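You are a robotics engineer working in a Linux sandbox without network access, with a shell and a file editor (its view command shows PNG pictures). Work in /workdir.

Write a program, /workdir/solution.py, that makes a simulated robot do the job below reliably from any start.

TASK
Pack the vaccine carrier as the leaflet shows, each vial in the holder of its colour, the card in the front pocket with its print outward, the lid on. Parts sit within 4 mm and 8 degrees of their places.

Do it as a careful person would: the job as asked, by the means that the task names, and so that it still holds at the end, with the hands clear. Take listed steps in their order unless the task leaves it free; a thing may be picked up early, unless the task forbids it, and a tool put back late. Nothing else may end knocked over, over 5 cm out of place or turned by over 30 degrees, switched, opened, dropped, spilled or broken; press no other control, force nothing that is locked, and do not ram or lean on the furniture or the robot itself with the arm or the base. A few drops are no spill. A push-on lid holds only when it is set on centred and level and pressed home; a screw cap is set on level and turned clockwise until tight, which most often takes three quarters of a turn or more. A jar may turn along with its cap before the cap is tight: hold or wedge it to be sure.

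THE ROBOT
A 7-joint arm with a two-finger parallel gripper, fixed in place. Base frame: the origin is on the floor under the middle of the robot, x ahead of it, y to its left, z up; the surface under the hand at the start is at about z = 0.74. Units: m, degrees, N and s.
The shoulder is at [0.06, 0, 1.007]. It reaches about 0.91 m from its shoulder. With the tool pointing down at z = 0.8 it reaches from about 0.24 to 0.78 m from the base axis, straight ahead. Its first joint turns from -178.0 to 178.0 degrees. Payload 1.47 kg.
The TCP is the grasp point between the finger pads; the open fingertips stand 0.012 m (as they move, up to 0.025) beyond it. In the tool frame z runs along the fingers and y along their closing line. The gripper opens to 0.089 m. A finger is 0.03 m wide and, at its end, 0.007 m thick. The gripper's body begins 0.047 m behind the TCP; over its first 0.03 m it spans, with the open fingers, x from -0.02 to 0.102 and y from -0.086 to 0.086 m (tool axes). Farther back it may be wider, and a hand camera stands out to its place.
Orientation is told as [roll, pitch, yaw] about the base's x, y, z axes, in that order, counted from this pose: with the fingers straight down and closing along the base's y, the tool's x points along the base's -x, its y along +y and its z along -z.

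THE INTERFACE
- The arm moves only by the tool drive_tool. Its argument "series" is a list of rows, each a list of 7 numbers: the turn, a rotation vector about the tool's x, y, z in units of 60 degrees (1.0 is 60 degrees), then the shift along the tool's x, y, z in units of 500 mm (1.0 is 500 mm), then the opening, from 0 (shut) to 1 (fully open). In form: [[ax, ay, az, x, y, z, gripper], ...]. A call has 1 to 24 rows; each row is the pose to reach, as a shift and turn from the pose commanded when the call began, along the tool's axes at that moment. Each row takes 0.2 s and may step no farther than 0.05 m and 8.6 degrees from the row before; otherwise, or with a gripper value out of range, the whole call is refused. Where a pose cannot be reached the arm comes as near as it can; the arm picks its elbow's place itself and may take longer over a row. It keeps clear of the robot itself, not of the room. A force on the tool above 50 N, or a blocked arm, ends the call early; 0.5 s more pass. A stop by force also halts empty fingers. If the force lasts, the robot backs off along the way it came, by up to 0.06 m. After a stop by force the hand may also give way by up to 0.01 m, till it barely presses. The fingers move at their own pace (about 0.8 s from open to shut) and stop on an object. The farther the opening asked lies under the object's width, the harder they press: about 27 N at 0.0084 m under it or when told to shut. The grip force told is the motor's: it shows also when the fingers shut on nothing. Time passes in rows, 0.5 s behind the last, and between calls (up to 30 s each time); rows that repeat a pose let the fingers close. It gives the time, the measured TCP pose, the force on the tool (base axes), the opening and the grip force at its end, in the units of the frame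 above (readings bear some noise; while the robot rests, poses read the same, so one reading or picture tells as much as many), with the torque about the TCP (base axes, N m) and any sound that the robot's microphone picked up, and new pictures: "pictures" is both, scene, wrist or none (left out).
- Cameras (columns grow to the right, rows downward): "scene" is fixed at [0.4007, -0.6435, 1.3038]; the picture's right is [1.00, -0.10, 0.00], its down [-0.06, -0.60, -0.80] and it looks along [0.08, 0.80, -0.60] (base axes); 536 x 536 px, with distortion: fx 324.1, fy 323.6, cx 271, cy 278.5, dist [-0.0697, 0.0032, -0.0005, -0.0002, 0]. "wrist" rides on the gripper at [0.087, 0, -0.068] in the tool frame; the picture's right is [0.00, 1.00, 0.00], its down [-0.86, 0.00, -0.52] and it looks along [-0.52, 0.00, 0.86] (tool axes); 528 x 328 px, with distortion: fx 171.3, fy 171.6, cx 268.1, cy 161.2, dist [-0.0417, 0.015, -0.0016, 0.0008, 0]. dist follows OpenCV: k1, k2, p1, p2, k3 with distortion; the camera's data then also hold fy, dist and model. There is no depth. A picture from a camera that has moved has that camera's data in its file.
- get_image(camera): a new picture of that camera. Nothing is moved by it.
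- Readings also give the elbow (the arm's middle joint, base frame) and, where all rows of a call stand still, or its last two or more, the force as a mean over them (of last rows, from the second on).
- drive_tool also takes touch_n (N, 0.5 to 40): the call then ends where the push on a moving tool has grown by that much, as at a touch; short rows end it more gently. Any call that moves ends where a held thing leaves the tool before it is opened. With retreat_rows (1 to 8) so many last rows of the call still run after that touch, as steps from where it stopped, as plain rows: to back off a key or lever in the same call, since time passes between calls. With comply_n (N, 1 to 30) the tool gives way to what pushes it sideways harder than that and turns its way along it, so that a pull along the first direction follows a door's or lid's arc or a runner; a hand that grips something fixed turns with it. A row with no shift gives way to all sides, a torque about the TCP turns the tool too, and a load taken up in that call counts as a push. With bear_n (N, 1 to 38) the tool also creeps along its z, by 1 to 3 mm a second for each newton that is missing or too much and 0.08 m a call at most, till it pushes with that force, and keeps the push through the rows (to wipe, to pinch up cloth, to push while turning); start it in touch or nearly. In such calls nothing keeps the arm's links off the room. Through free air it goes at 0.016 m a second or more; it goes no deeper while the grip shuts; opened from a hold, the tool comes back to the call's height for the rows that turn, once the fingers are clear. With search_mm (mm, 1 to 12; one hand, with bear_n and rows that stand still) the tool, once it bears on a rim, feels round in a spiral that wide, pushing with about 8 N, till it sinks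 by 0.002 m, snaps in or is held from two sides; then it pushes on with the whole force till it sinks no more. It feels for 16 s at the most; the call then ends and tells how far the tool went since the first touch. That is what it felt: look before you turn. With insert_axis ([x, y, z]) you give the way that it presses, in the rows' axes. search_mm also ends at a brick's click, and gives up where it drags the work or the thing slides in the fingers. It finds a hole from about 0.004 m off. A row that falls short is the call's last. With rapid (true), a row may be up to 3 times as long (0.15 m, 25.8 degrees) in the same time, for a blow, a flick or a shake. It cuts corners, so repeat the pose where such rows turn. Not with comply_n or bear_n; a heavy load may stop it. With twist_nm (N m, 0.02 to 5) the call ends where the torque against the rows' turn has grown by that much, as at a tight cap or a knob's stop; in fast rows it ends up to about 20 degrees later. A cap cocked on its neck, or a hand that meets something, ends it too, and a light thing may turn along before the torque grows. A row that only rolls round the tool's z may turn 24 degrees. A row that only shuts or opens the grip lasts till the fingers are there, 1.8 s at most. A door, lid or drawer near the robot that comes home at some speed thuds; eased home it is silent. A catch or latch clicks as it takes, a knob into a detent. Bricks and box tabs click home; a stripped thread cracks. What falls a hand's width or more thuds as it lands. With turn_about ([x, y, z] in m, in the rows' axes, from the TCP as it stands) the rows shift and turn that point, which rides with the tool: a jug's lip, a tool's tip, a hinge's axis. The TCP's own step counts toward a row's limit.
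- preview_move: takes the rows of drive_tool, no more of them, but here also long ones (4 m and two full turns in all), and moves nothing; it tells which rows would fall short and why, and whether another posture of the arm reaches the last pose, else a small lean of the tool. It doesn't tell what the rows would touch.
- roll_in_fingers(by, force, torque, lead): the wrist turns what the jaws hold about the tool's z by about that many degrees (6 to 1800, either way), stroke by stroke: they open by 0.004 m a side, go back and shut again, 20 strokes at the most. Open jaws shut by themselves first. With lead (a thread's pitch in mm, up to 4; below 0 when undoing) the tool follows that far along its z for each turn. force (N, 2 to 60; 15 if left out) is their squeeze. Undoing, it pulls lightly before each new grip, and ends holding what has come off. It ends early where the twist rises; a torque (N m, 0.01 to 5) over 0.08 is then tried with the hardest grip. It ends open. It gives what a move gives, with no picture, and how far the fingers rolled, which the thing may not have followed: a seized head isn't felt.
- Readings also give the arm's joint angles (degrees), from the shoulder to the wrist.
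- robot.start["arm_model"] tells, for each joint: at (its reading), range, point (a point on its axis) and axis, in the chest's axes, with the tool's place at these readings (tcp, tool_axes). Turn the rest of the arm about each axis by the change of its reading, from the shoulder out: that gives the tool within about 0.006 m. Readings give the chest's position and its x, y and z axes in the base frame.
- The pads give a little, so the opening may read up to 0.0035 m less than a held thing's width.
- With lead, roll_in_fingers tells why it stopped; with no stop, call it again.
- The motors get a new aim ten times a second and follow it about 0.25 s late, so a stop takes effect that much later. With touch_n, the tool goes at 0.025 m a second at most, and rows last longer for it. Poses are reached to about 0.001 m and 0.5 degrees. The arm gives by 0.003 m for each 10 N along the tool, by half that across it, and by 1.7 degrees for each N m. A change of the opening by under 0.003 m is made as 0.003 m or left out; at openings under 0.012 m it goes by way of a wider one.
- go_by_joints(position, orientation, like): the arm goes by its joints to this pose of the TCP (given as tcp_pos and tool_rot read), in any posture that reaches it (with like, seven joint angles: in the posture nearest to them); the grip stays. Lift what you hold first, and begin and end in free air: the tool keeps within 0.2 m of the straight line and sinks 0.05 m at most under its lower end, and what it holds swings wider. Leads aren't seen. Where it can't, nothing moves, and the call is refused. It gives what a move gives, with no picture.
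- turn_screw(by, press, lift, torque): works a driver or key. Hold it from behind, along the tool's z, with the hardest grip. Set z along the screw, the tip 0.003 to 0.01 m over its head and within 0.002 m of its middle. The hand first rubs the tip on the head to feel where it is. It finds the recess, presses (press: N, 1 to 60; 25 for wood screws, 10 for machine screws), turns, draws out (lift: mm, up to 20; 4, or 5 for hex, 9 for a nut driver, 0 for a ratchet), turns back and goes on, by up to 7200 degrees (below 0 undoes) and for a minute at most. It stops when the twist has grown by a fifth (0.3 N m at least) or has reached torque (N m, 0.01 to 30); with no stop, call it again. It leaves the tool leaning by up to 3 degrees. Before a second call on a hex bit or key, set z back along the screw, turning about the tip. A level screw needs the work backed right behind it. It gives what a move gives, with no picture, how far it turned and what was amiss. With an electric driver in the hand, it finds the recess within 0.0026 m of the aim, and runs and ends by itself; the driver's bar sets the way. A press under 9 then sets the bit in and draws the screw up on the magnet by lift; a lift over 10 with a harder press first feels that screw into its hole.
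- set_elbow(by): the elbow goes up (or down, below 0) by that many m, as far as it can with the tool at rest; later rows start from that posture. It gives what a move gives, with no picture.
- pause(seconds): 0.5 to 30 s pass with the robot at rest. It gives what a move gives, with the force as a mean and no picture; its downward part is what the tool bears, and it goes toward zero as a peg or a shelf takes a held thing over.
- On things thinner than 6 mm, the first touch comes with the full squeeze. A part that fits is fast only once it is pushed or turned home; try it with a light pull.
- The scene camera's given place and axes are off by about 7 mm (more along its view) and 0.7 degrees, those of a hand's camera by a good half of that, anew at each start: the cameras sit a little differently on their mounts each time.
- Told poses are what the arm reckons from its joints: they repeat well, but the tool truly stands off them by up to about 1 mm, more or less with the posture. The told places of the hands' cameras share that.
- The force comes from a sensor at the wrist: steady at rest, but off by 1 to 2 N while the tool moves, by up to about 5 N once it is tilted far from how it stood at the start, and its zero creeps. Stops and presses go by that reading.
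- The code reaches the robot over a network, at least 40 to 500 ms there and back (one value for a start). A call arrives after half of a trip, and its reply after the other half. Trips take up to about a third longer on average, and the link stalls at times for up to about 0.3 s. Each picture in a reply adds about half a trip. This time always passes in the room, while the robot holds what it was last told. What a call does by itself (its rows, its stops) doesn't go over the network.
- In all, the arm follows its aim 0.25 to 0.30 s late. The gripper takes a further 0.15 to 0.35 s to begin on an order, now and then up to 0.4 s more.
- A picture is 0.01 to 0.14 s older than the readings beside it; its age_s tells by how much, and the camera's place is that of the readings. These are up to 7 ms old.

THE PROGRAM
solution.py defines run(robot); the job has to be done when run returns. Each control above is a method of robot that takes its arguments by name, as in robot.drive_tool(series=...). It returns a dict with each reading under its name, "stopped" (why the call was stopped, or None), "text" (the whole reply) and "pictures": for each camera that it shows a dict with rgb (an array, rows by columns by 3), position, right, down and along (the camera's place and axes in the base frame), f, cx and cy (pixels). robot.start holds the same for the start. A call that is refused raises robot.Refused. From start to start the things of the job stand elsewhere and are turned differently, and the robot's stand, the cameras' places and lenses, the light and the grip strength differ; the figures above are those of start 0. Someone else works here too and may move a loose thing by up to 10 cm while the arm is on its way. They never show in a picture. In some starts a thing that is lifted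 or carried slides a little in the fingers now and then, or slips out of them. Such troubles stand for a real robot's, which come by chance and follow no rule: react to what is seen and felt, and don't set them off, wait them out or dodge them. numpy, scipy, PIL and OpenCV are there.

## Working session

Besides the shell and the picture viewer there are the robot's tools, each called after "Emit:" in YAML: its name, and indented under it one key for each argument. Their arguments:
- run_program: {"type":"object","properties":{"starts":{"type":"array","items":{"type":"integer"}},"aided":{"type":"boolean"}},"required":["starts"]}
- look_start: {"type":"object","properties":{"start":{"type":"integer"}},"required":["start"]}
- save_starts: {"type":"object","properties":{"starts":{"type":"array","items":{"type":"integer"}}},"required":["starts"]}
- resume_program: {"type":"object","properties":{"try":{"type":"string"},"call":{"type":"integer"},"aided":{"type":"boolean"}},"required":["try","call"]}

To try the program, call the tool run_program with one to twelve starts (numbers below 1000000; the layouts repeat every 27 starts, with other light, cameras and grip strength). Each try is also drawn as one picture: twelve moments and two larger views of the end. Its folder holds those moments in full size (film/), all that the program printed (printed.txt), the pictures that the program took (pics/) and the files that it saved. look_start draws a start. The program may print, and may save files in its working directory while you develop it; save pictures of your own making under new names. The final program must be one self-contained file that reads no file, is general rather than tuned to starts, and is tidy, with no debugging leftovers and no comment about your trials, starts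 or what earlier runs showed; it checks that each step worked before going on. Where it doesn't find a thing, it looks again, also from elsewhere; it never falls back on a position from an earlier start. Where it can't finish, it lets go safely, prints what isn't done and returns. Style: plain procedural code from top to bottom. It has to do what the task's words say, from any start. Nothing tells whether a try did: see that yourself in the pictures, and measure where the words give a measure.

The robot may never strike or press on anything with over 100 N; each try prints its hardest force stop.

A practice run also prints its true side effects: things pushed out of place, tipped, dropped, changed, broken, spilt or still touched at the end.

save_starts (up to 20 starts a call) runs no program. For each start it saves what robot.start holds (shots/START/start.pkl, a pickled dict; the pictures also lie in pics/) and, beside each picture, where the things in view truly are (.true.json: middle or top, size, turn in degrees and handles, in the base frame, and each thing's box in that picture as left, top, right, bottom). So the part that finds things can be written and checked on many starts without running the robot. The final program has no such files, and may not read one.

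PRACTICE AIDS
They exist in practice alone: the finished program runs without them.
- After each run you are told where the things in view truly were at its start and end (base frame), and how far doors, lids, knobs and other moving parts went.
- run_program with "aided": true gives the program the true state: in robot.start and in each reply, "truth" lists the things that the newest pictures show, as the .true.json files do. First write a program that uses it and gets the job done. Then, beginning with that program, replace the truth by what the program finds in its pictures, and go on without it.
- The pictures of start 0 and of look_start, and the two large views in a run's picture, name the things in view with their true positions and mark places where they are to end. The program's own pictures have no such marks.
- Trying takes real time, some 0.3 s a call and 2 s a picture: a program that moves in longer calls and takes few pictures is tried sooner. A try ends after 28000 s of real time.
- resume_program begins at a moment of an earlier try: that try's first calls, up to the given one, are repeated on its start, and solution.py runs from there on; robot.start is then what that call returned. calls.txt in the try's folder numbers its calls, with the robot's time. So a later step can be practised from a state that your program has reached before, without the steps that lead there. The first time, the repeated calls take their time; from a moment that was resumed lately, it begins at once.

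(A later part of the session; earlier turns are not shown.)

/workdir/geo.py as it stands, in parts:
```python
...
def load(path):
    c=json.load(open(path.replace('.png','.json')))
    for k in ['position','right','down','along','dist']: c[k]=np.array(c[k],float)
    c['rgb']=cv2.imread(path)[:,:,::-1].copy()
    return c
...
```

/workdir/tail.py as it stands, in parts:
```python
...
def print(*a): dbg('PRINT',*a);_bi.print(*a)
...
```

View /workdir/inside.png

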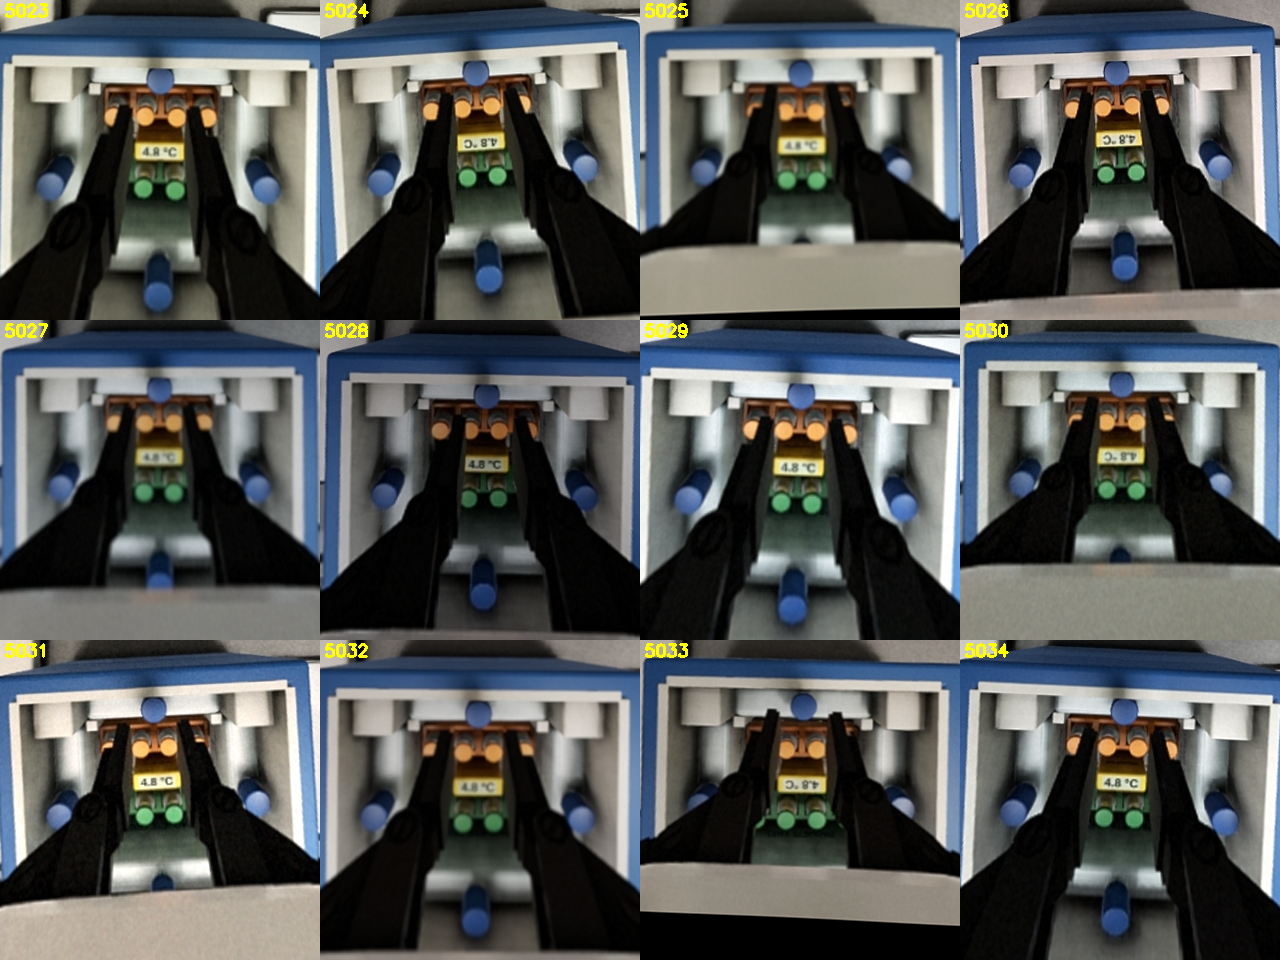

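```bash
cd /workdir && ls; ls -t /tmp/*.png /tmp/*.jpg 2>/dev/null | head -40; ls runs | head -12; grep -il "leaflet" *.py | head -20; grep -n "def thermometer_model" -A12 src/a_models.py
```

```text
P.pkl
base.py
build.sh
dev.py
ed.py
exp1.py
exp10.py
exp11.py
exp12.py
exp13.py
exp2.py
exp20.py
exp21.py
exp22.py
exp3.py
exp4.py
exp5.py
exp6.py
exp7.py
exp8.py
exp9.py
foam.sh
geo.py
holds.py
inside.png
inside.py
m1.out
m1.py
m2.out
m2.py
m3.py
m4.py
m5.py
mc.py
meas.py
montage.py
pics
reach.py
reg.py
runs
shots
show.py
sol_021.py
sol_056_clean.py
sol_059_clean.py
solution.py
src
src_bak_018
src_bak_022
src_bak_033
src_bak_039
src_bak_042
src_bak_044
src_bak_047
src_bak_055
src_v1
start0
states.pkl
states.py
stats.py
t1.py
t10.py
t11.py
t12.py
t13.py
t14.py
t15.py
t16.py
t17.py
t18.out
t18.py
t19.py
t2.py
t20.py
t21.py
t22.py
t23.py
t24.py
t25.py
t26.py
t27.py
t28.py
t29.py
t3.py
t30.py
t31.py
t32.py
t33.py
t34.py
t35.py
t36.py
t37.py
t38.py
t39.py
t4.py
t40.py
t41.py
t42.py
t43.py
t44.py
t45.py
t46.py
t47.py
t48.py
t49.py
t5.py
t50.py
t51.py
t6.py
t7.py
t8.py
t9.py
tail.py
v
vw.py
002_start1
004_start2
005_start2
006_start2
007_start2
008_start4
009_start0
009_start3
010_start0
011_start12
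011_start17
011_start21
exp1.py
exp10.py
exp11.py
exp12.py
exp13.py
exp2.py
exp20.py
exp4.py
exp5.py
exp6.py
exp7.py
exp8.py
exp9.py
mc.py
sol_021.py
sol_056_clean.py
sol_059_clean.py
solution.py
t21.py
t23.py
240:def thermometer_model():
241-    edges = [outline(0.0058, 0.019, 0.05, (3, 8), -TINT['yellow'], 30),
242-             outline(0.009, 0.025, 0.049, (4, 10), TINT['yellow'], 35, FAR),
243-             outline(0.008, 0.024, 0.001, (4, 10), TINT['yellow'], 25, NEAR)]
244-    marks = spots('yellow', (-0.005, 0, 0.005), (-0.022, 0.022), 0.05) + spots('plain', (0,), (-0.012, 0, 0.012), 0.05)
245-    return model([block(0.009, 0.025, 0, 0.05)], edges, marks, 180)
246-
247-
248-def cover_model(held):
249-    """The foam cover; while it is held, its tab lies in the fingers' shade."""
250-    edges = [outline(0.0663, 0.0663, 0.0125, (12, 12), LIGHT, 12, either=True)]
251-    if not held:
252-        edges.append(outline(0.0085, 0.0293, 0.031, (4, 12), LIGHT, 12, either=True))
```

```bash
cd /workdir; ls -lt v | grep -i -E "leaf|lf" | head
```

```text
(no output)
```

```bash
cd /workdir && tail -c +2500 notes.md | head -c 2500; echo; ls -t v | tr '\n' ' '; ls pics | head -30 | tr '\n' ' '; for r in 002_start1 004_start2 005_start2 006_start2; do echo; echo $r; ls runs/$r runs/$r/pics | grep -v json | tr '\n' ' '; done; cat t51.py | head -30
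```

```text
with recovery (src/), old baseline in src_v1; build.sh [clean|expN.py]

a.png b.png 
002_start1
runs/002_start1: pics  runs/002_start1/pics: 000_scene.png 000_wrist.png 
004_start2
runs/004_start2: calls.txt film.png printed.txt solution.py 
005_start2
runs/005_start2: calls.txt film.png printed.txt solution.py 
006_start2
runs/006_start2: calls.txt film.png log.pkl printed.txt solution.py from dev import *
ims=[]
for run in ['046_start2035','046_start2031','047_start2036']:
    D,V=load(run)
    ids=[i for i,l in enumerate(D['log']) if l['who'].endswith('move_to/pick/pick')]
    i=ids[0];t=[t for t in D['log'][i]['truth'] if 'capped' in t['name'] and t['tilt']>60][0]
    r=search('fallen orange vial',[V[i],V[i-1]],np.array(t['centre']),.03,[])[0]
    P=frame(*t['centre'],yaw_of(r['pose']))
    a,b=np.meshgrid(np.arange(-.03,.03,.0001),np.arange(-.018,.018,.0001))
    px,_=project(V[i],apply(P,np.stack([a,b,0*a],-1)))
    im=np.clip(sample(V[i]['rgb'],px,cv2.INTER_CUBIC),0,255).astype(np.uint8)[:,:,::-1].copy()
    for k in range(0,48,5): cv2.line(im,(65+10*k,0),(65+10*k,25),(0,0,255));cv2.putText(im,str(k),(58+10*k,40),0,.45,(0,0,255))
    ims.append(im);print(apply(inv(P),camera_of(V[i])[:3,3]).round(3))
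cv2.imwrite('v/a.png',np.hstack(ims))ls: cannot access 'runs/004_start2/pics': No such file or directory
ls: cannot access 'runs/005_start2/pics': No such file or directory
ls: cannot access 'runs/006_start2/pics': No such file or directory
```

```bash
cd /workdir && cat runs/005_start2/printed.txt | head -10 | cut -c1-300; cat runs/006_start2/printed.txt | head -10 | cut -c1-300; grep -l -i "leaflet" shots/*/pics/*.true.json | head -3; python3 - <<'E'
import pickle,glob
import numpy as np
n=0
for f in sorted(glob.glob('/workdir/runs/058*/log.pkl')):
    D=pickle.load(open(f,'rb'))
    for i,l in enumerate(D['log']):
        for t in l['truth'] or []:
            if 'leaf' in t['name'] or 'instr' in t['name'] or 'sheet' in t['name']:
                n+=1
                if n<12: print(f[-17:],i,t)
print(n)
E
```

```text
[0.8762, 0.2468, 1.0058] [0.2, -50.0, -0.2] [-0.5, 0.3, -0.6]
short [0.8765 0.35   1.0049] [0.8751 0.2993 1.0047] time_s: 5.9
tcp_pos: [0.8751, 0.2993, 1.0047]
tool_rot: [0.1, -49.9, -0.1]
contact_force: [-0.3, 0.4, -0.9]
ft_torque: [-0.02, -0.11, -0.04]
width: 0.089
gripper_force: 0.0
joint angles: [23.4, 71.2, 0.7, 21.0, -27.0, 43.5, -144.4]
elbow: [0.3301, 0.117, 1.0521]
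leaf [0.8436, 0.4206, 0.9895] [0.4, -54.9, 24.8] 0.089 [25.6, 70.2, 9.4, 30.5, -19.1, 25.1, -167.6]
leaf [0.8102, 0.4706, 0.9277] [-0.4, -55.3, 25.3] 0.089 [31.4, 70.1, 1.2, 40.1, -23.9, 15.9, -154.1]
short [0.7891 0.52   0.8931] [0.7917 0.5097 0.9011] time_s: 7.6

leaf [0.7917, 0.5097, 0.9011] [-0.3, -55.0, 25.2] 0.089 [37.4, 83.9, -10.2, 19.1, -8.7, 23.8, -157.4]
short [0.7991 0.32   0.9105] [0.792  0.4782 0.9009] time_s: 9.3

leaf [0.792, 0.4782, 0.9009] [0.3, -54.8, 22.2] 0.089 [33.7, 96.0, -13.1, -3.6, -4.3, 34.5, -158.4]
short [0.55 0.2  1.1 ] [0.792  0.4781 0.901 ] time_s: 10.2

start5002/log.pkl 93 {'name': 'carrier leaflet', 'centre': [0.882, 0.552, 0.873], 'size': [0.42, 0.193, 0.265], 'yaw': -89.0, 'tilt': 0, 'foot_top_z': [0.74, 1.005]}
start5002/log.pkl 94 {'name': 'carrier leaflet', 'centre': [0.882, 0.552, 0.873], 'size': [0.42, 0.193, 0.265], 'yaw': -89.0, 'tilt': 0, 'foot_top_z': [0.74, 1.005]}
start5022/log.pkl 90 {'name': 'carrier leaflet', 'centre': [0.933, 0.404, 0.873], 'size': [0.42, 0.193, 0.265], 'yaw': -90.0, 'tilt': 0, 'foot_top_z': [0.74, 1.005]}
start5022/log.pkl 91 {'name': 'carrier leaflet', 'centre': [0.933, 0.404, 0.873], 'size': [0.42, 0.193, 0.265], 'yaw': -90.0, 'tilt': 0, 'foot_top_z': [0.74, 1.005]}
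4
```

```bash
cd /workdir && python3 - <<'E'
import pickle,numpy as np,cv2
D=pickle.load(open('runs/006_start2/log.pkl','rb'))
L=D['log'] if isinstance(D,dict) and 'log' in D else D
def rgb(x):
    if isinstance(x,dict):
        if 'rgb' in x: return [x['rgb']]
        return [i for v in x.values() for i in rgb(v)]
    if isinstance(x,(list,tuple)): return [i for v in x for i in rgb(v)]
    return []
I=[np.asarray(i,np.uint8) for i in rgb(L)];print([i.shape for i in I])
W=[i for i in I if i.shape[0]<400]
cv2.imwrite('v/a.png',np.vstack([cv2.resize(i[:260,100:440,::-1],None,fx=3,fy=3,interpolation=cv2.INTER_CUBIC) for i in W[1:3]]))
E
```

```text
[(328, 528, 3), (328, 528, 3), (328, 528, 3), (328, 528, 3), (328, 528, 3), (328, 528, 3), (328, 528, 3), (328, 528, 3), (328, 528, 3), (328, 528, 3), (328, 528, 3), (328, 528, 3), (328, 528, 3), (328, 528, 3), (328, 528, 3), (328, 528, 3), (328, 528, 3), (328, 528, 3), (328, 528, 3), (328, 528, 3), (328, 528, 3), (328, 528, 3), (328, 528, 3), (328, 528, 3), (328, 528, 3), (328, 528, 3), (328, 528, 3), (328, 528, 3), (328, 528, 3), (328, 528, 3), (328, 528, 3), (328, 528, 3), (328, 528, 3), (328, 528, 3), (328, 528, 3), (328, 528, 3), (328, 528, 3), (328, 528, 3), (328, 528, 3), (328, 528, 3), (328, 528, 3)]
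```

View /workdir/v/a.png

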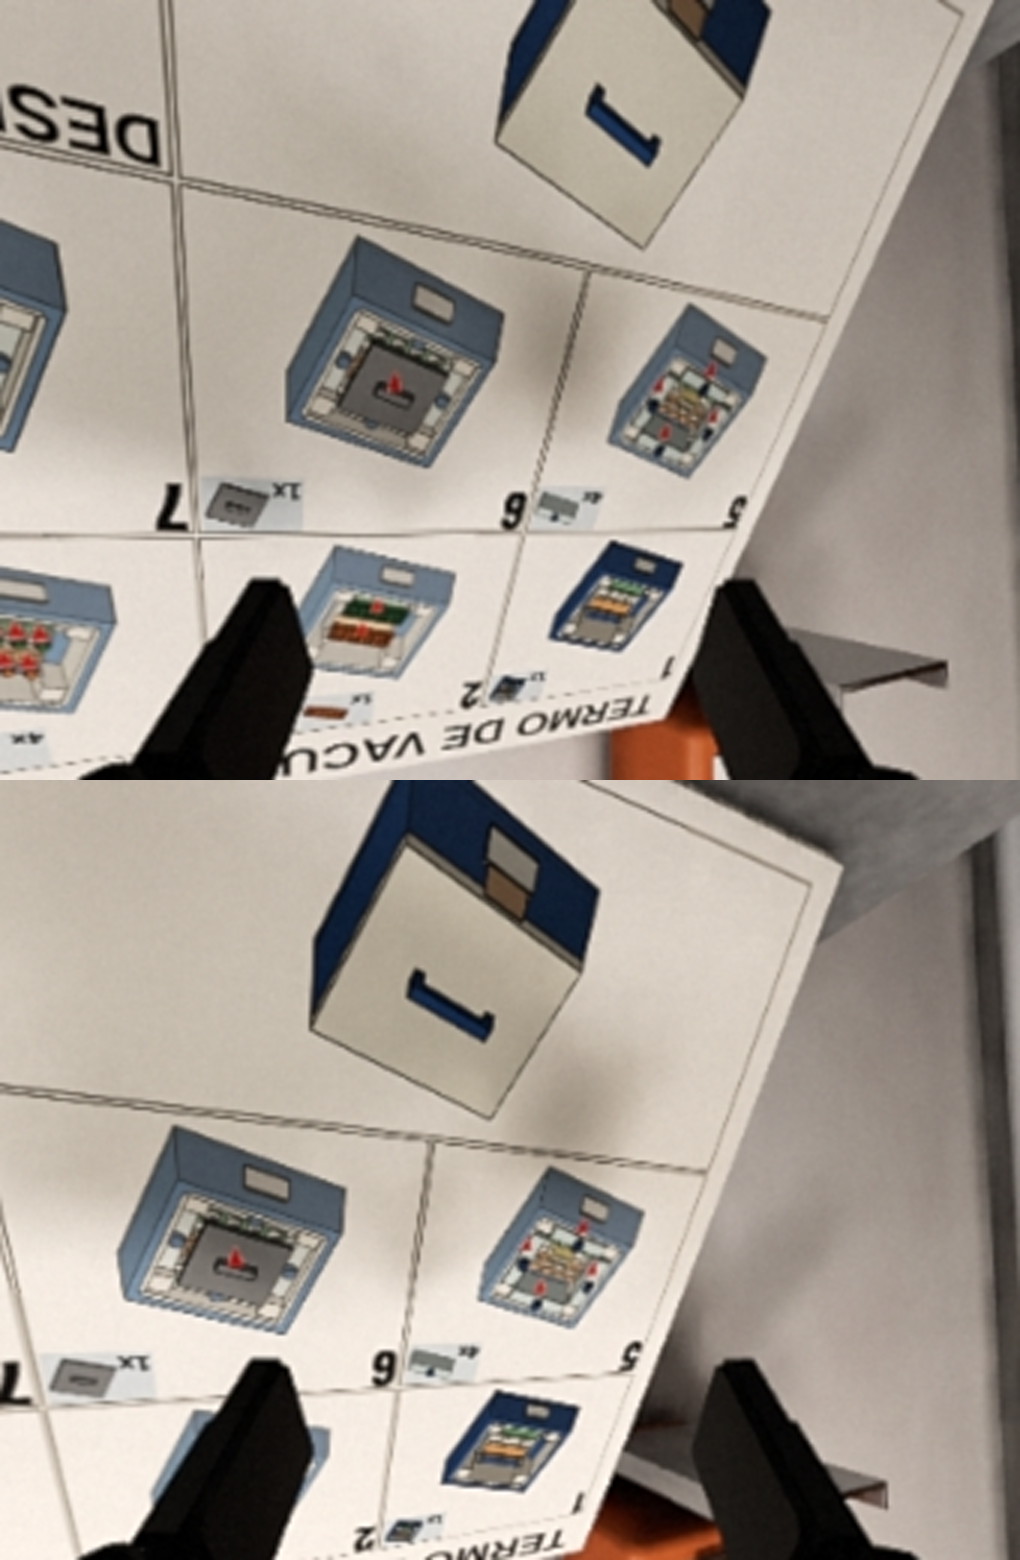

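Emit:
run_program:
  starts: [5035,5036,5037,5038,5039,5040,5041,5042,5043,5044,5045,5046]

```text
start 5035: the program ran to its end; ended at 942 s after 478 calls; force stops 0; side effects: none; picture: runs/060_start5035/film.png
truly, at the start (base frame, m): vaccine carrier middle [0.603, 0.094, 0.814], turned -88.0 degrees; coolant pack middle [0.472, -0.135, 0.799], turned -90.0 degrees; coolant pack middle [0.534, -0.135, 0.799], turned -90.0 degrees; coolant pack middle [0.596, -0.135, 0.799], turned -90.0 degrees; coolant pack middle [0.658, -0.135, 0.799], turned -90.0 degrees; green vial holder middle [0.482, 0.488, 0.758], turned -90.0 degrees; green-capped vial middle [0.427, 0.54, 0.767], turned -120.0 degrees; green-capped vial middle [0.427, 0.429, 0.767], turned -95.0 degrees; green-capped vial middle [0.427, 0.392, 0.767], turned -70.0 degrees; green-capped vial middle [0.427, 0.318, 0.767], turned -45.0 degrees; orange vial holder middle [0.482, 0.332, 0.758], turned -90.0 degrees; orange-capped vial middle [0.427, 0.503, 0.767], turned -120.0 degrees; orange-capped vial middle [0.427, 0.466, 0.767], turned -95.0 degrees; orange-capped vial middle [0.427, 0.355, 0.767], turned -70.0 degrees; orange-capped vial middle [0.427, 0.281, 0.767], turned -45.0 degrees; carrier thermometer middle [0.505, -0.243, 0.769], turned -47.0 degrees
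truly, at the end (base frame, m): vaccine carrier middle [0.603, 0.094, 0.814], turned -88.0 degrees; record card middle [0.478, 0.091, 0.848], turned -88.0 degrees; carrier lid middle [0.606, 0.095, 0.911], turned -88.0 degrees
The carrier is packed.

start 5036: the program ran to its end; ended at 1213 s after 542 calls; force stops 0; side effects: none; picture: runs/060_start5036/film.png
truly, at the start (base frame, m): vaccine carrier middle [0.605, 0.1, 0.814], turned -90.0 degrees; coolant pack middle [0.472, -0.135, 0.799], turned -90.0 degrees; coolant pack middle [0.534, -0.135, 0.799], turned -90.0 degrees; coolant pack middle [0.596, -0.135, 0.799], turned -90.0 degrees; coolant pack middle [0.658, -0.135, 0.799], turned -90.0 degrees; green vial holder middle [0.487, 0.5, 0.758], turned -92.0 degrees; green-capped vial middle [0.434, 0.554, 0.767], turned -122.0 degrees; green-capped vial middle [0.43, 0.443, 0.767], turned -97.0 degrees; green-capped vial middle [0.429, 0.406, 0.767], turned -72.0 degrees; green-capped vial middle [0.426, 0.332, 0.767], turned -47.0 degrees; orange vial holder middle [0.482, 0.344, 0.758], turned -92.0 degrees; orange-capped vial middle [0.433, 0.517, 0.767], turned -122.0 degrees; orange-capped vial middle [0.432, 0.48, 0.767], turned -97.0 degrees; orange-capped vial middle [0.428, 0.369, 0.767], turned -72.0 degrees; orange-capped vial middle [0.425, 0.295, 0.767], turned -47.0 degrees; carrier thermometer middle [0.514, -0.275, 0.769], turned 69.0 degrees
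truly, at the end (base frame, m): vaccine carrier middle [0.606, 0.1, 0.814], turned -90.0 degrees; record card middle [0.481, 0.099, 0.848], turned -90.0 degrees; carrier lid middle [0.608, 0.1, 0.911], turned -90.0 degrees
Setback: the green holder is not where it was.
The carrier is packed.

start 5037: the program ran to its end; ended at 1006 s after 516 calls; force stops 0; side effects: none; picture: runs/060_start5037/film.png
truly, at the start (base frame, m): vaccine carrier middle [0.595, 0.154, 0.814], turned -87.0 degrees; coolant pack middle [0.472, -0.085, 0.799], turned -90.0 degrees; coolant pack middle [0.534, -0.085, 0.799], turned -90.0 degrees; coolant pack middle [0.596, -0.085, 0.799], turned -90.0 degrees; coolant pack middle [0.658, -0.085, 0.799], turned -90.0 degrees; green vial holder middle [0.487, 0.571, 0.758], turned -91.0 degrees; green-capped vial middle [0.431, 0.513, 0.767], turned -96.0 degrees; green-capped vial middle [0.431, 0.476, 0.767], turned -71.0 degrees; green-capped vial middle [0.43, 0.402, 0.767], turned -46.0 degrees; orange vial holder middle [0.485, 0.415, 0.758], turned -91.0 degrees; orange-capped vial middle [0.432, 0.55, 0.767], turned -96.0 degrees; orange-capped vial middle [0.43, 0.439, 0.767], turned -71.0 degrees; orange-capped vial middle [0.429, 0.365, 0.767], turned -46.0 degrees; carrier thermometer middle [0.513, -0.188, 0.769], turned 159.0 degrees; foam cover middle [0.62, -0.245, 0.76], turned -90.0 degrees; record card middle [0.465, -0.265, 0.799], turned -90.0 degrees
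truly, at the end (base frame, m): vaccine carrier middle [0.594, 0.154, 0.814], turned -87.0 degrees; record card middle [0.469, 0.149, 0.848], turned -87.0 degrees; carrier lid middle [0.597, 0.154, 0.911], turned -87.0 degrees; coolant tray middle [0.565, -0.165, 0.757], turned -90.0 degrees
Setback: the green holder cannot be reached: the fingers met something.
The carrier is packed.

start 5038: the program ran to its end; ended at 1081 s after 541 calls; force stops 0; side effects: none; picture: runs/060_start5038/film.png
truly, at the start (base frame, m): vaccine carrier middle [0.69, 0.153, 0.814], turned -93.0 degrees; coolant pack middle [0.572, -0.085, 0.799], turned -90.0 degrees; coolant pack middle [0.634, -0.085, 0.799], turned -90.0 degrees; coolant pack middle [0.696, -0.085, 0.799], turned -90.0 degrees; coolant pack middle [0.758, -0.085, 0.799], turned -90.0 degrees; green vial holder middle [0.582, 0.538, 0.758], turned -90.0 degrees; green-capped vial middle [0.527, 0.59, 0.767], turned -120.0 degrees; green-capped vial middle [0.527, 0.479, 0.767], turned -95.0 degrees; green-capped vial middle [0.527, 0.442, 0.767], turned -70.0 degrees; green-capped vial middle [0.527, 0.368, 0.767], turned -45.0 degrees; orange vial holder middle [0.582, 0.382, 0.758], turned -90.0 degrees; orange-capped vial middle [0.527, 0.553, 0.767], turned -120.0 degrees; orange-capped vial middle [0.527, 0.516, 0.767], turned -95.0 degrees; orange-capped vial middle [0.527, 0.405, 0.767], turned -70.0 degrees; orange-capped vial middle [0.527, 0.331, 0.767], turned -45.0 degrees; carrier thermometer middle [0.604, -0.248, 0.769], turned 129.0 degrees
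truly, at the end (base frame, m): vaccine carrier middle [0.69, 0.153, 0.814], turned -93.0 degrees; record card middle [0.567, 0.16, 0.848], turned -93.0 degrees; carrier lid middle [0.693, 0.154, 0.911], turned -93.0 degrees
Setback: the pack slipped out of the fingers.
The carrier is packed.

start 5039: the program ran to its end; ended at 1020 s after 489 calls; force stops 0; side effects: none; picture: runs/060_start5039/film.png
truly, at the start (base frame, m): vaccine carrier middle [0.6, 0.096, 0.814], turned -88.0 degrees; coolant pack middle [0.472, -0.135, 0.799], turned -90.0 degrees; coolant pack middle [0.534, -0.135, 0.799], turned -90.0 degrees; coolant pack middle [0.596, -0.135, 0.799], turned -90.0 degrees; coolant pack middle [0.658, -0.135, 0.799], turned -90.0 degrees; green vial holder middle [0.483, 0.483, 0.758], turned -92.0 degrees; green-capped vial middle [0.43, 0.537, 0.767], turned -122.0 degrees; green-capped vial middle [0.426, 0.426, 0.767], turned -97.0 degrees; green-capped vial middle [0.425, 0.389, 0.767], turned -72.0 degrees; green-capped vial middle [0.422, 0.316, 0.767], turned -47.0 degrees; orange vial holder middle [0.477, 0.327, 0.758], turned -92.0 degrees; orange-capped vial middle [0.429, 0.5, 0.767], turned -122.0 degrees; orange-capped vial middle [0.427, 0.463, 0.767], turned -97.0 degrees; orange-capped vial middle [0.423, 0.353, 0.767], turned -72.0 degrees; orange-capped vial middle [0.42, 0.279, 0.767], turned -47.0 degrees; carrier thermometer middle [0.504, -0.241, 0.769], turned -164.0 degrees
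truly, at the end (base frame, m): vaccine carrier middle [0.6, 0.096, 0.814], turned -88.0 degrees; record card middle [0.476, 0.09, 0.848], turned -88.0 degrees; carrier lid middle [0.603, 0.097, 0.911], turned -88.0 degrees
The carrier is packed.

start 5040: the program ran to its end; ended at 1010 s after 489 calls; force stops 0; side effects: none; picture: runs/060_start5040/film.png
truly, at the start (base frame, m): vaccine carrier middle [0.664, 0.099, 0.814], turned -88.0 degrees; coolant pack middle [0.522, -0.135, 0.799], turned -90.0 degrees; coolant pack middle [0.584, -0.135, 0.799], turned -90.0 degrees; coolant pack middle [0.646, -0.135, 0.799], turned -90.0 degrees; coolant pack middle [0.708, -0.135, 0.799], turned -90.0 degrees; green vial holder middle [0.539, 0.506, 0.758], turned -90.0 degrees; green-capped vial middle [0.484, 0.558, 0.767], turned -120.0 degrees; green-capped vial middle [0.485, 0.447, 0.767], turned -95.0 degrees; green-capped vial middle [0.485, 0.41, 0.767], turned -70.0 degrees; green-capped vial middle [0.485, 0.336, 0.767], turned -45.0 degrees; orange vial holder middle [0.54, 0.35, 0.758], turned -90.0 degrees; orange-capped vial middle [0.484, 0.521, 0.767], turned -120.0 degrees; orange-capped vial middle [0.485, 0.484, 0.767], turned -95.0 degrees; orange-capped vial middle [0.485, 0.373, 0.767], turned -70.0 degrees; orange-capped vial middle [0.485, 0.299, 0.767], turned -45.0 degrees; carrier thermometer middle [0.516, -0.24, 0.769], turned 102.0 degrees
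truly, at the end (base frame, m): vaccine carrier middle [0.664, 0.099, 0.814], turned -88.0 degrees; record card middle [0.539, 0.095, 0.848], turned -88.0 degrees; carrier lid middle [0.667, 0.099, 0.911], turned -89.0 degrees
The carrier is packed.

start 5041: the program ran to its end; ended at 954 s after 486 calls; force stops 0; side effects: none; picture: runs/060_start5041/film.png
truly, at the start (base frame, m): vaccine carrier middle [0.679, 0.044, 0.814], turned -88.0 degrees; coolant pack middle [0.572, -0.185, 0.799], turned -90.0 degrees; coolant pack middle [0.634, -0.185, 0.799], turned -90.0 degrees; coolant pack middle [0.696, -0.185, 0.799], turned -90.0 degrees; coolant pack middle [0.758, -0.185, 0.799], turned -90.0 degrees; green vial holder middle [0.591, 0.439, 0.758], turned -89.0 degrees; green-capped vial middle [0.535, 0.49, 0.767], turned -119.0 degrees; green-capped vial middle [0.537, 0.379, 0.767], turned -94.0 degrees; green-capped vial middle [0.537, 0.342, 0.767], turned -69.0 degrees; green-capped vial middle [0.538, 0.268, 0.767], turned -44.0 degrees; orange vial holder middle [0.593, 0.283, 0.758], turned -89.0 degrees; orange-capped vial middle [0.536, 0.453, 0.767], turned -119.0 degrees; orange-capped vial middle [0.536, 0.416, 0.767], turned -94.0 degrees; orange-capped vial middle [0.538, 0.305, 0.767], turned -69.0 degrees; orange-capped vial middle [0.539, 0.231, 0.767], turned -44.0 degrees; carrier thermometer middle [0.613, -0.377, 0.769], turned -117.0 degrees
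truly, at the end (base frame, m): vaccine carrier middle [0.679, 0.044, 0.814], turned -88.0 degrees; record card middle [0.554, 0.039, 0.848], turned -88.0 degrees; carrier lid middle [0.682, 0.044, 0.911], turned -88.0 degrees
The carrier is packed.

start 5042: the program ran to its end; ended at 1005 s after 483 calls; force stops 0; side effects: none; picture: runs/060_start5042/film.png
truly, at the start (base frame, m): vaccine carrier middle [0.675, 0.156, 0.814], turned -91.0 degrees; coolant pack middle [0.572, -0.085, 0.799], turned -90.0 degrees; coolant pack middle [0.634, -0.085, 0.799], turned -90.0 degrees; coolant pack middle [0.696, -0.085, 0.799], turned -90.0 degrees; coolant pack middle [0.758, -0.085, 0.799], turned -90.0 degrees; green vial holder middle [0.585, 0.544, 0.758], turned -88.0 degrees; green-capped vial middle [0.528, 0.595, 0.767], turned -118.0 degrees; green-capped vial middle [0.531, 0.484, 0.767], turned -93.0 degrees; green-capped vial middle [0.532, 0.447, 0.767], turned -68.0 degrees; green-capped vial middle [0.535, 0.373, 0.767], turned -43.0 degrees; orange vial holder middle [0.589, 0.388, 0.758], turned -88.0 degrees; orange-capped vial middle [0.529, 0.558, 0.767], turned -118.0 degrees; orange-capped vial middle [0.53, 0.521, 0.767], turned -93.0 degrees; orange-capped vial middle [0.534, 0.41, 0.767], turned -68.0 degrees; orange-capped vial middle [0.536, 0.336, 0.767], turned -43.0 degrees; carrier thermometer middle [0.508, -0.114, 0.765], turned -97.0 degrees
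truly, at the end (base frame, m): vaccine carrier middle [0.675, 0.156, 0.814], turned -91.0 degrees; record card middle [0.55, 0.159, 0.848], turned -92.0 degrees; carrier lid middle [0.678, 0.156, 0.911], turned -92.0 degrees
The carrier is packed.

start 5043: the program ran to its end; ended at 941 s after 482 calls; force stops 0; side effects: none; picture: runs/060_start5043/film.png
truly, at the start (base frame, m): vaccine carrier middle [0.597, 0.099, 0.814], turned -93.0 degrees; coolant pack middle [0.522, -0.135, 0.799], turned -90.0 degrees; coolant pack middle [0.584, -0.135, 0.799], turned -90.0 degrees; coolant pack middle [0.646, -0.135, 0.799], turned -90.0 degrees; coolant pack middle [0.708, -0.135, 0.799], turned -90.0 degrees; green vial holder middle [0.532, 0.488, 0.758], turned -90.0 degrees; green-capped vial middle [0.477, 0.54, 0.767], turned -120.0 degrees; green-capped vial middle [0.477, 0.429, 0.767], turned -95.0 degrees; green-capped vial middle [0.477, 0.392, 0.767], turned -70.0 degrees; green-capped vial middle [0.477, 0.318, 0.767], turned -45.0 degrees; orange vial holder middle [0.532, 0.332, 0.758], turned -90.0 degrees; orange-capped vial middle [0.477, 0.503, 0.767], turned -120.0 degrees; orange-capped vial middle [0.477, 0.466, 0.767], turned -95.0 degrees; orange-capped vial middle [0.477, 0.355, 0.767], turned -70.0 degrees; orange-capped vial middle [0.477, 0.281, 0.767], turned -45.0 degrees; carrier thermometer middle [0.563, -0.255, 0.769], turned -90.0 degrees
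truly, at the end (base frame, m): vaccine carrier middle [0.597, 0.099, 0.814], turned -93.0 degrees; record card middle [0.473, 0.107, 0.848], turned -93.0 degrees; carrier lid middle [0.6, 0.099, 0.911], turned -94.0 degrees
The carrier is packed.

start 5044: the program ran to its end; ended at 1160 s after 503 calls; force stops 0; side effects: none; picture: runs/060_start5044/film.png
truly, at the start (base frame, m): vaccine carrier middle [0.661, 0.054, 0.814], turned -91.0 degrees; coolant pack middle [0.522, -0.185, 0.799], turned -90.0 degrees; coolant pack middle [0.584, -0.185, 0.799], turned -90.0 degrees; coolant pack middle [0.646, -0.185, 0.799], turned -90.0 degrees; coolant pack middle [0.708, -0.185, 0.799], turned -90.0 degrees; green vial holder middle [0.541, 0.454, 0.758], turned -91.0 degrees; green-capped vial middle [0.486, 0.507, 0.767], turned -121.0 degrees; green-capped vial middle [0.484, 0.396, 0.767], turned -96.0 degrees; green-capped vial middle [0.484, 0.359, 0.767], turned -71.0 degrees; green-capped vial middle [0.482, 0.285, 0.767], turned -46.0 degrees; orange vial holder middle [0.538, 0.298, 0.758], turned -91.0 degrees; orange-capped vial middle [0.486, 0.47, 0.767], turned -121.0 degrees; orange-capped vial middle [0.485, 0.433, 0.767], turned -96.0 degrees; orange-capped vial middle [0.483, 0.322, 0.767], turned -71.0 degrees; orange-capped vial middle [0.482, 0.248, 0.767], turned -46.0 degrees; carrier thermometer middle [0.563, -0.305, 0.769], turned -90.0 degrees
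truly, at the end (base frame, m): vaccine carrier middle [0.661, 0.054, 0.814], turned -91.0 degrees; record card middle [0.536, 0.055, 0.848], turned -91.0 degrees; carrier lid middle [0.664, 0.055, 0.911], turned -91.0 degrees
Setback: the cover is not where it was.
The carrier is packed.

start 5045: the program ran to its end; ended at 989 s after 505 calls; force stops 0; side effects: none; picture: runs/060_start5045/film.png
truly, at the start (base frame, m): vaccine carrier middle [0.704, 0.1, 0.814], turned -86.0 degrees; coolant pack middle [0.572, -0.135, 0.799], turned -90.0 degrees; coolant pack middle [0.634, -0.135, 0.799], turned -90.0 degrees; coolant pack middle [0.696, -0.135, 0.799], turned -90.0 degrees; coolant pack middle [0.758, -0.135, 0.799], turned -90.0 degrees; green vial holder middle [0.582, 0.488, 0.758], turned -90.0 degrees; green-capped vial middle [0.527, 0.54, 0.767], turned -120.0 degrees; green-capped vial middle [0.527, 0.429, 0.767], turned -95.0 degrees; green-capped vial middle [0.527, 0.392, 0.767], turned -70.0 degrees; green-capped vial middle [0.527, 0.318, 0.767], turned -45.0 degrees; orange vial holder middle [0.582, 0.332, 0.758], turned -90.0 degrees; orange-capped vial middle [0.527, 0.503, 0.767], turned -120.0 degrees; orange-capped vial middle [0.527, 0.466, 0.767], turned -95.0 degrees; orange-capped vial middle [0.527, 0.355, 0.767], turned -70.0 degrees; orange-capped vial middle [0.527, 0.281, 0.767], turned -45.0 degrees; carrier thermometer middle [0.557, -0.248, 0.769], turned 108.0 degrees
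truly, at the end (base frame, m): vaccine carrier middle [0.704, 0.1, 0.814], turned -86.0 degrees; record card middle [0.579, 0.092, 0.848], turned -86.0 degrees; carrier lid middle [0.707, 0.101, 0.911], turned -86.0 degrees
The carrier is packed.

start 5046: the program ran to its end; ended at 1040 s after 484 calls; force stops 0; side effects: none; picture: runs/060_start5046/film.png
truly, at the start (base frame, m): vaccine carrier middle [0.672, 0.045, 0.814], turned -89.0 degrees; coolant pack middle [0.523, -0.186, 0.799], turned -91.0 degrees; coolant pack middle [0.585, -0.187, 0.799], turned -91.0 degrees; coolant pack middle [0.647, -0.188, 0.799], turned -91.0 degrees; coolant pack middle [0.709, -0.189, 0.799], turned -91.0 degrees; green vial holder middle [0.525, 0.447, 0.758], turned -85.0 degrees; green-capped vial middle [0.466, 0.494, 0.767], turned -115.0 degrees; green-capped vial middle [0.476, 0.383, 0.767], turned -90.0 degrees; green-capped vial middle [0.479, 0.346, 0.767], turned -65.0 degrees; green-capped vial middle [0.486, 0.273, 0.767], turned -40.0 degrees; orange vial holder middle [0.539, 0.292, 0.758], turned -85.0 degrees; orange-capped vial middle [0.469, 0.457, 0.767], turned -115.0 degrees; orange-capped vial middle [0.473, 0.42, 0.767], turned -90.0 degrees; orange-capped vial middle [0.483, 0.31, 0.767], turned -65.0 degrees; orange-capped vial middle [0.489, 0.236, 0.767], turned -40.0 degrees; carrier thermometer middle [0.561, -0.306, 0.769], turned -91.0 degrees
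truly, at the end (base frame, m): vaccine carrier middle [0.672, 0.045, 0.814], turned -89.0 degrees; record card middle [0.547, 0.043, 0.848], turned -89.0 degrees; carrier lid middle [0.675, 0.044, 0.911], turned -89.0 degrees
The carrier is packed.
```

Emit:
run_program:
  starts: [5047,5048,5049]

```text
start 5047: the program ran to its end; ended at 1107 s after 503 calls; force stops 0; side effects: none; picture: runs/061_start5047/film.png
truly, at the start (base frame, m): vaccine carrier middle [0.612, 0.196, 0.814], turned -86.0 degrees; coolant pack middle [0.472, -0.035, 0.799], turned -90.0 degrees; coolant pack middle [0.534, -0.035, 0.799], turned -90.0 degrees; coolant pack middle [0.596, -0.035, 0.799], turned -90.0 degrees; coolant pack middle [0.658, -0.035, 0.799], turned -90.0 degrees; green vial holder middle [0.48, 0.61, 0.758], turned -88.0 degrees; green-capped vial middle [0.424, 0.661, 0.767], turned -118.0 degrees; green-capped vial middle [0.427, 0.55, 0.767], turned -93.0 degrees; green-capped vial middle [0.428, 0.513, 0.767], turned -68.0 degrees; green-capped vial middle [0.43, 0.439, 0.767], turned -43.0 degrees; orange vial holder middle [0.485, 0.454, 0.758], turned -88.0 degrees; orange-capped vial middle [0.425, 0.624, 0.767], turned -118.0 degrees; orange-capped vial middle [0.426, 0.587, 0.767], turned -93.0 degrees; orange-capped vial middle [0.429, 0.476, 0.767], turned -68.0 degrees; orange-capped vial middle [0.431, 0.402, 0.767], turned -43.0 degrees; carrier thermometer middle [0.491, -0.159, 0.769], turned 165.0 degrees
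truly, at the end (base frame, m): vaccine carrier middle [0.612, 0.196, 0.814], turned -86.0 degrees; record card middle [0.488, 0.186, 0.848], turned -86.0 degrees; carrier lid middle [0.615, 0.196, 0.911], turned -86.0 degrees; coolant tray middle [0.565, -0.115, 0.757], turned -90.0 degrees
Setback: the pack slipped out of the fingers.
The carrier is packed.

start 5048: the program ran to its end; ended at 1025 s after 495 calls; force stops 0; side effects: none; picture: runs/061_start5048/film.png
truly, at the start (base frame, m): vaccine carrier middle [0.721, 0.1, 0.814], turned -90.0 degrees; coolant pack middle [0.572, -0.135, 0.799], turned -90.0 degrees; coolant pack middle [0.634, -0.135, 0.799], turned -90.0 degrees; coolant pack middle [0.696, -0.135, 0.799], turned -90.0 degrees; coolant pack middle [0.758, -0.135, 0.799], turned -90.0 degrees; green vial holder middle [0.589, 0.523, 0.758], turned -94.0 degrees; green-capped vial middle [0.538, 0.578, 0.767], turned -124.0 degrees; green-capped vial middle [0.531, 0.467, 0.767], turned -99.0 degrees; green-capped vial middle [0.528, 0.431, 0.767], turned -74.0 degrees; green-capped vial middle [0.523, 0.357, 0.767], turned -49.0 degrees; orange vial holder middle [0.579, 0.367, 0.758], turned -94.0 degrees; orange-capped vial middle [0.535, 0.541, 0.767], turned -124.0 degrees; orange-capped vial middle [0.533, 0.504, 0.767], turned -99.0 degrees; orange-capped vial middle [0.526, 0.394, 0.767], turned -74.0 degrees; orange-capped vial middle [0.521, 0.32, 0.767], turned -49.0 degrees; carrier thermometer middle [0.5, -0.266, 0.765], turned -41.0 degrees
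truly, at the end (base frame, m): vaccine carrier middle [0.721, 0.1, 0.814], turned -90.0 degrees; record card middle [0.596, 0.099, 0.848], turned -90.0 degrees; carrier lid middle [0.724, 0.099, 0.911], turned -90.0 degrees
The carrier is packed.

start 5049: the program ran to its end; ended at 1113 s after 517 calls; force stops 0; side effects: none; picture: runs/061_start5049/film.png
truly, at the start (base frame, m): vaccine carrier middle [0.613, 0.043, 0.814], turned -89.0 degrees; coolant pack middle [0.471, -0.181, 0.799], turned -90.0 degrees; coolant pack middle [0.533, -0.181, 0.799], turned -90.0 degrees; coolant pack middle [0.595, -0.181, 0.799], turned -90.0 degrees; coolant pack middle [0.657, -0.181, 0.799], turned -90.0 degrees; green vial holder middle [0.494, 0.451, 0.758], turned -92.0 degrees; green-capped vial middle [0.441, 0.505, 0.767], turned -122.0 degrees; green-capped vial middle [0.436, 0.395, 0.767], turned -97.0 degrees; green-capped vial middle [0.435, 0.358, 0.767], turned -72.0 degrees; green-capped vial middle [0.432, 0.284, 0.767], turned -47.0 degrees; orange vial holder middle [0.487, 0.295, 0.758], turned -92.0 degrees; orange-capped vial middle [0.439, 0.468, 0.767], turned -122.0 degrees; orange-capped vial middle [0.438, 0.432, 0.767], turned -97.0 degrees; orange-capped vial middle [0.433, 0.321, 0.767], turned -72.0 degrees; orange-capped vial middle [0.43, 0.247, 0.767], turned -47.0 degrees; carrier thermometer middle [0.512, -0.301, 0.769], turned -90.0 degrees
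truly, at the end (base frame, m): vaccine carrier middle [0.613, 0.043, 0.814], turned -89.0 degrees; record card middle [0.488, 0.04, 0.848], turned -89.0 degrees; carrier lid middle [0.616, 0.043, 0.911], turned -89.0 degrees; vial tray middle [0.463, 0.374, 0.746], turned -92.0 degrees
Setback: the lid slipped out of the fingers.
The carrier is packed.
```

```bash
cd /workdir && cat > inside2.py <<'E'
import glob,json,cv2,numpy as np
C=[(.565,.198),(.524,.049),(.694,.093),(.572,.148),(.655,.05),(.607,.241),(.524,.196),(.672,.04),(.678,.049),(.644,.189),(.713,.146),(.65,.098),
(.603,.094),(.605,.1),(.595,.154),(.69,.153),(.6,.096),(.664,.099),(.679,.044),(.675,.156),(.597,.099),(.661,.054),(.704,.1),(.672,.045),(.612,.196),(.721,.1),(.613,.043)]
def top(f,j,cx,cy,z,h,n):
    p=np.array(j['position']);R=np.array([j['right'],j['down'],j['along']]);g=np.linspace(h,-h,n)
    P=np.stack([*np.meshgrid(cx+g,cy+g,indexing='ij'),np.full((n,n),z)],-1).reshape(-1,3)
    K=np.array([[j['f'],0,j['cx']],[0,j['fy'],j['cy']],[0,0,1]])
    uv=cv2.projectPoints((P-p)@R.T,np.zeros(3),np.zeros(3),K,np.array(j['dist'],float))[0].reshape(n,n,2).astype(np.float32)
    return cv2.remap(cv2.imread(f[:-4]+'png'),uv[...,0],uv[...,1],cv2.INTER_CUBIC)
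tiles=[]
for s,(cx,cy) in zip(range(5023,5050),C):
    d=glob.glob(f'runs/0[56]*_start{s}')[0]
    fs=sorted(glob.glob(d+'/pics/*_wrist.json'));J=[json.load(open(f)) for f in fs]
    far=[j['position'][1]<cy-.2 for j in J]
    begins=[i for i in range(1,len(J)) if far[i] and not far[i-1]]
    def before(i):
        i-=1
        while np.hypot(J[i]['position'][0]-cx,J[i]['position'][1]-cy)>.2 or J[i]['position'][2]>1.1 or far[i]: i-=1
        return i
    B=sorted({before(b) for b in begins if b>50})
    row=[top(fs[i],J[i],cx,cy,z,h,170) for i,z,h in((B[0],.835,.08),(B[-2],.86,.125),(B[-1],.86,.125))]
    im=np.hstack(row);cv2.putText(im,str(s),(3,13),0,.45,(0,255,255),1);tiles.append(im)
cv2.imwrite('v/a.png',np.vstack([np.hstack(tiles[i:i+3]) for i in range(0,27,3)]))
E
python3 inside2.py; sed -n 44,75p runs/060_start5037/calls.txt | cut -c1-170; ls runs/060_start5037/pics | grep png | sed -n 12,26p | tr '\n' ' '
```

```text
44 98.0 s drive_tool
45 99.6 s drive_tool
46 101.9 s drive_tool
47 102.0 s get_image
48 105.9 s drive_tool
49 107.1 s drive_tool
50 107.2 s get_image
51 109.0 s drive_tool
52 110.2 s drive_tool
53 112.3 s drive_tool
54 114.5 s drive_tool
55 114.6 s get_image
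56 116.0 s drive_tool
57 117.9 s drive_tool
58 120.3 s drive_tool
59 123.4 s drive_tool
60 123.5 s get_image
61 127.2 s drive_tool
62 127.3 s get_image
63 132.8 s drive_tool
64 132.9 s get_image
65 136.9 s drive_tool
66 138.9 s drive_tool
67 139.0 s get_image
68 141.0 s drive_tool
69 143.0 s drive_tool
70 145.5 s drive_tool
71 147.7 s drive_tool
72 147.8 s get_image
73 149.1 s drive_tool
74 152.0 s drive_tool
75 153.6 s drive_tool
030_wrist.png 034_wrist.png 040_wrist.png 049_wrist.png 062_wrist.png 065_wrist.png 071_wrist.png 078_wrist.png 080_wrist.png 083_wrist.png 086_wrist.png 092_wrist.png 101_wrist.png 112_wrist.png 115_wrist.png 
```

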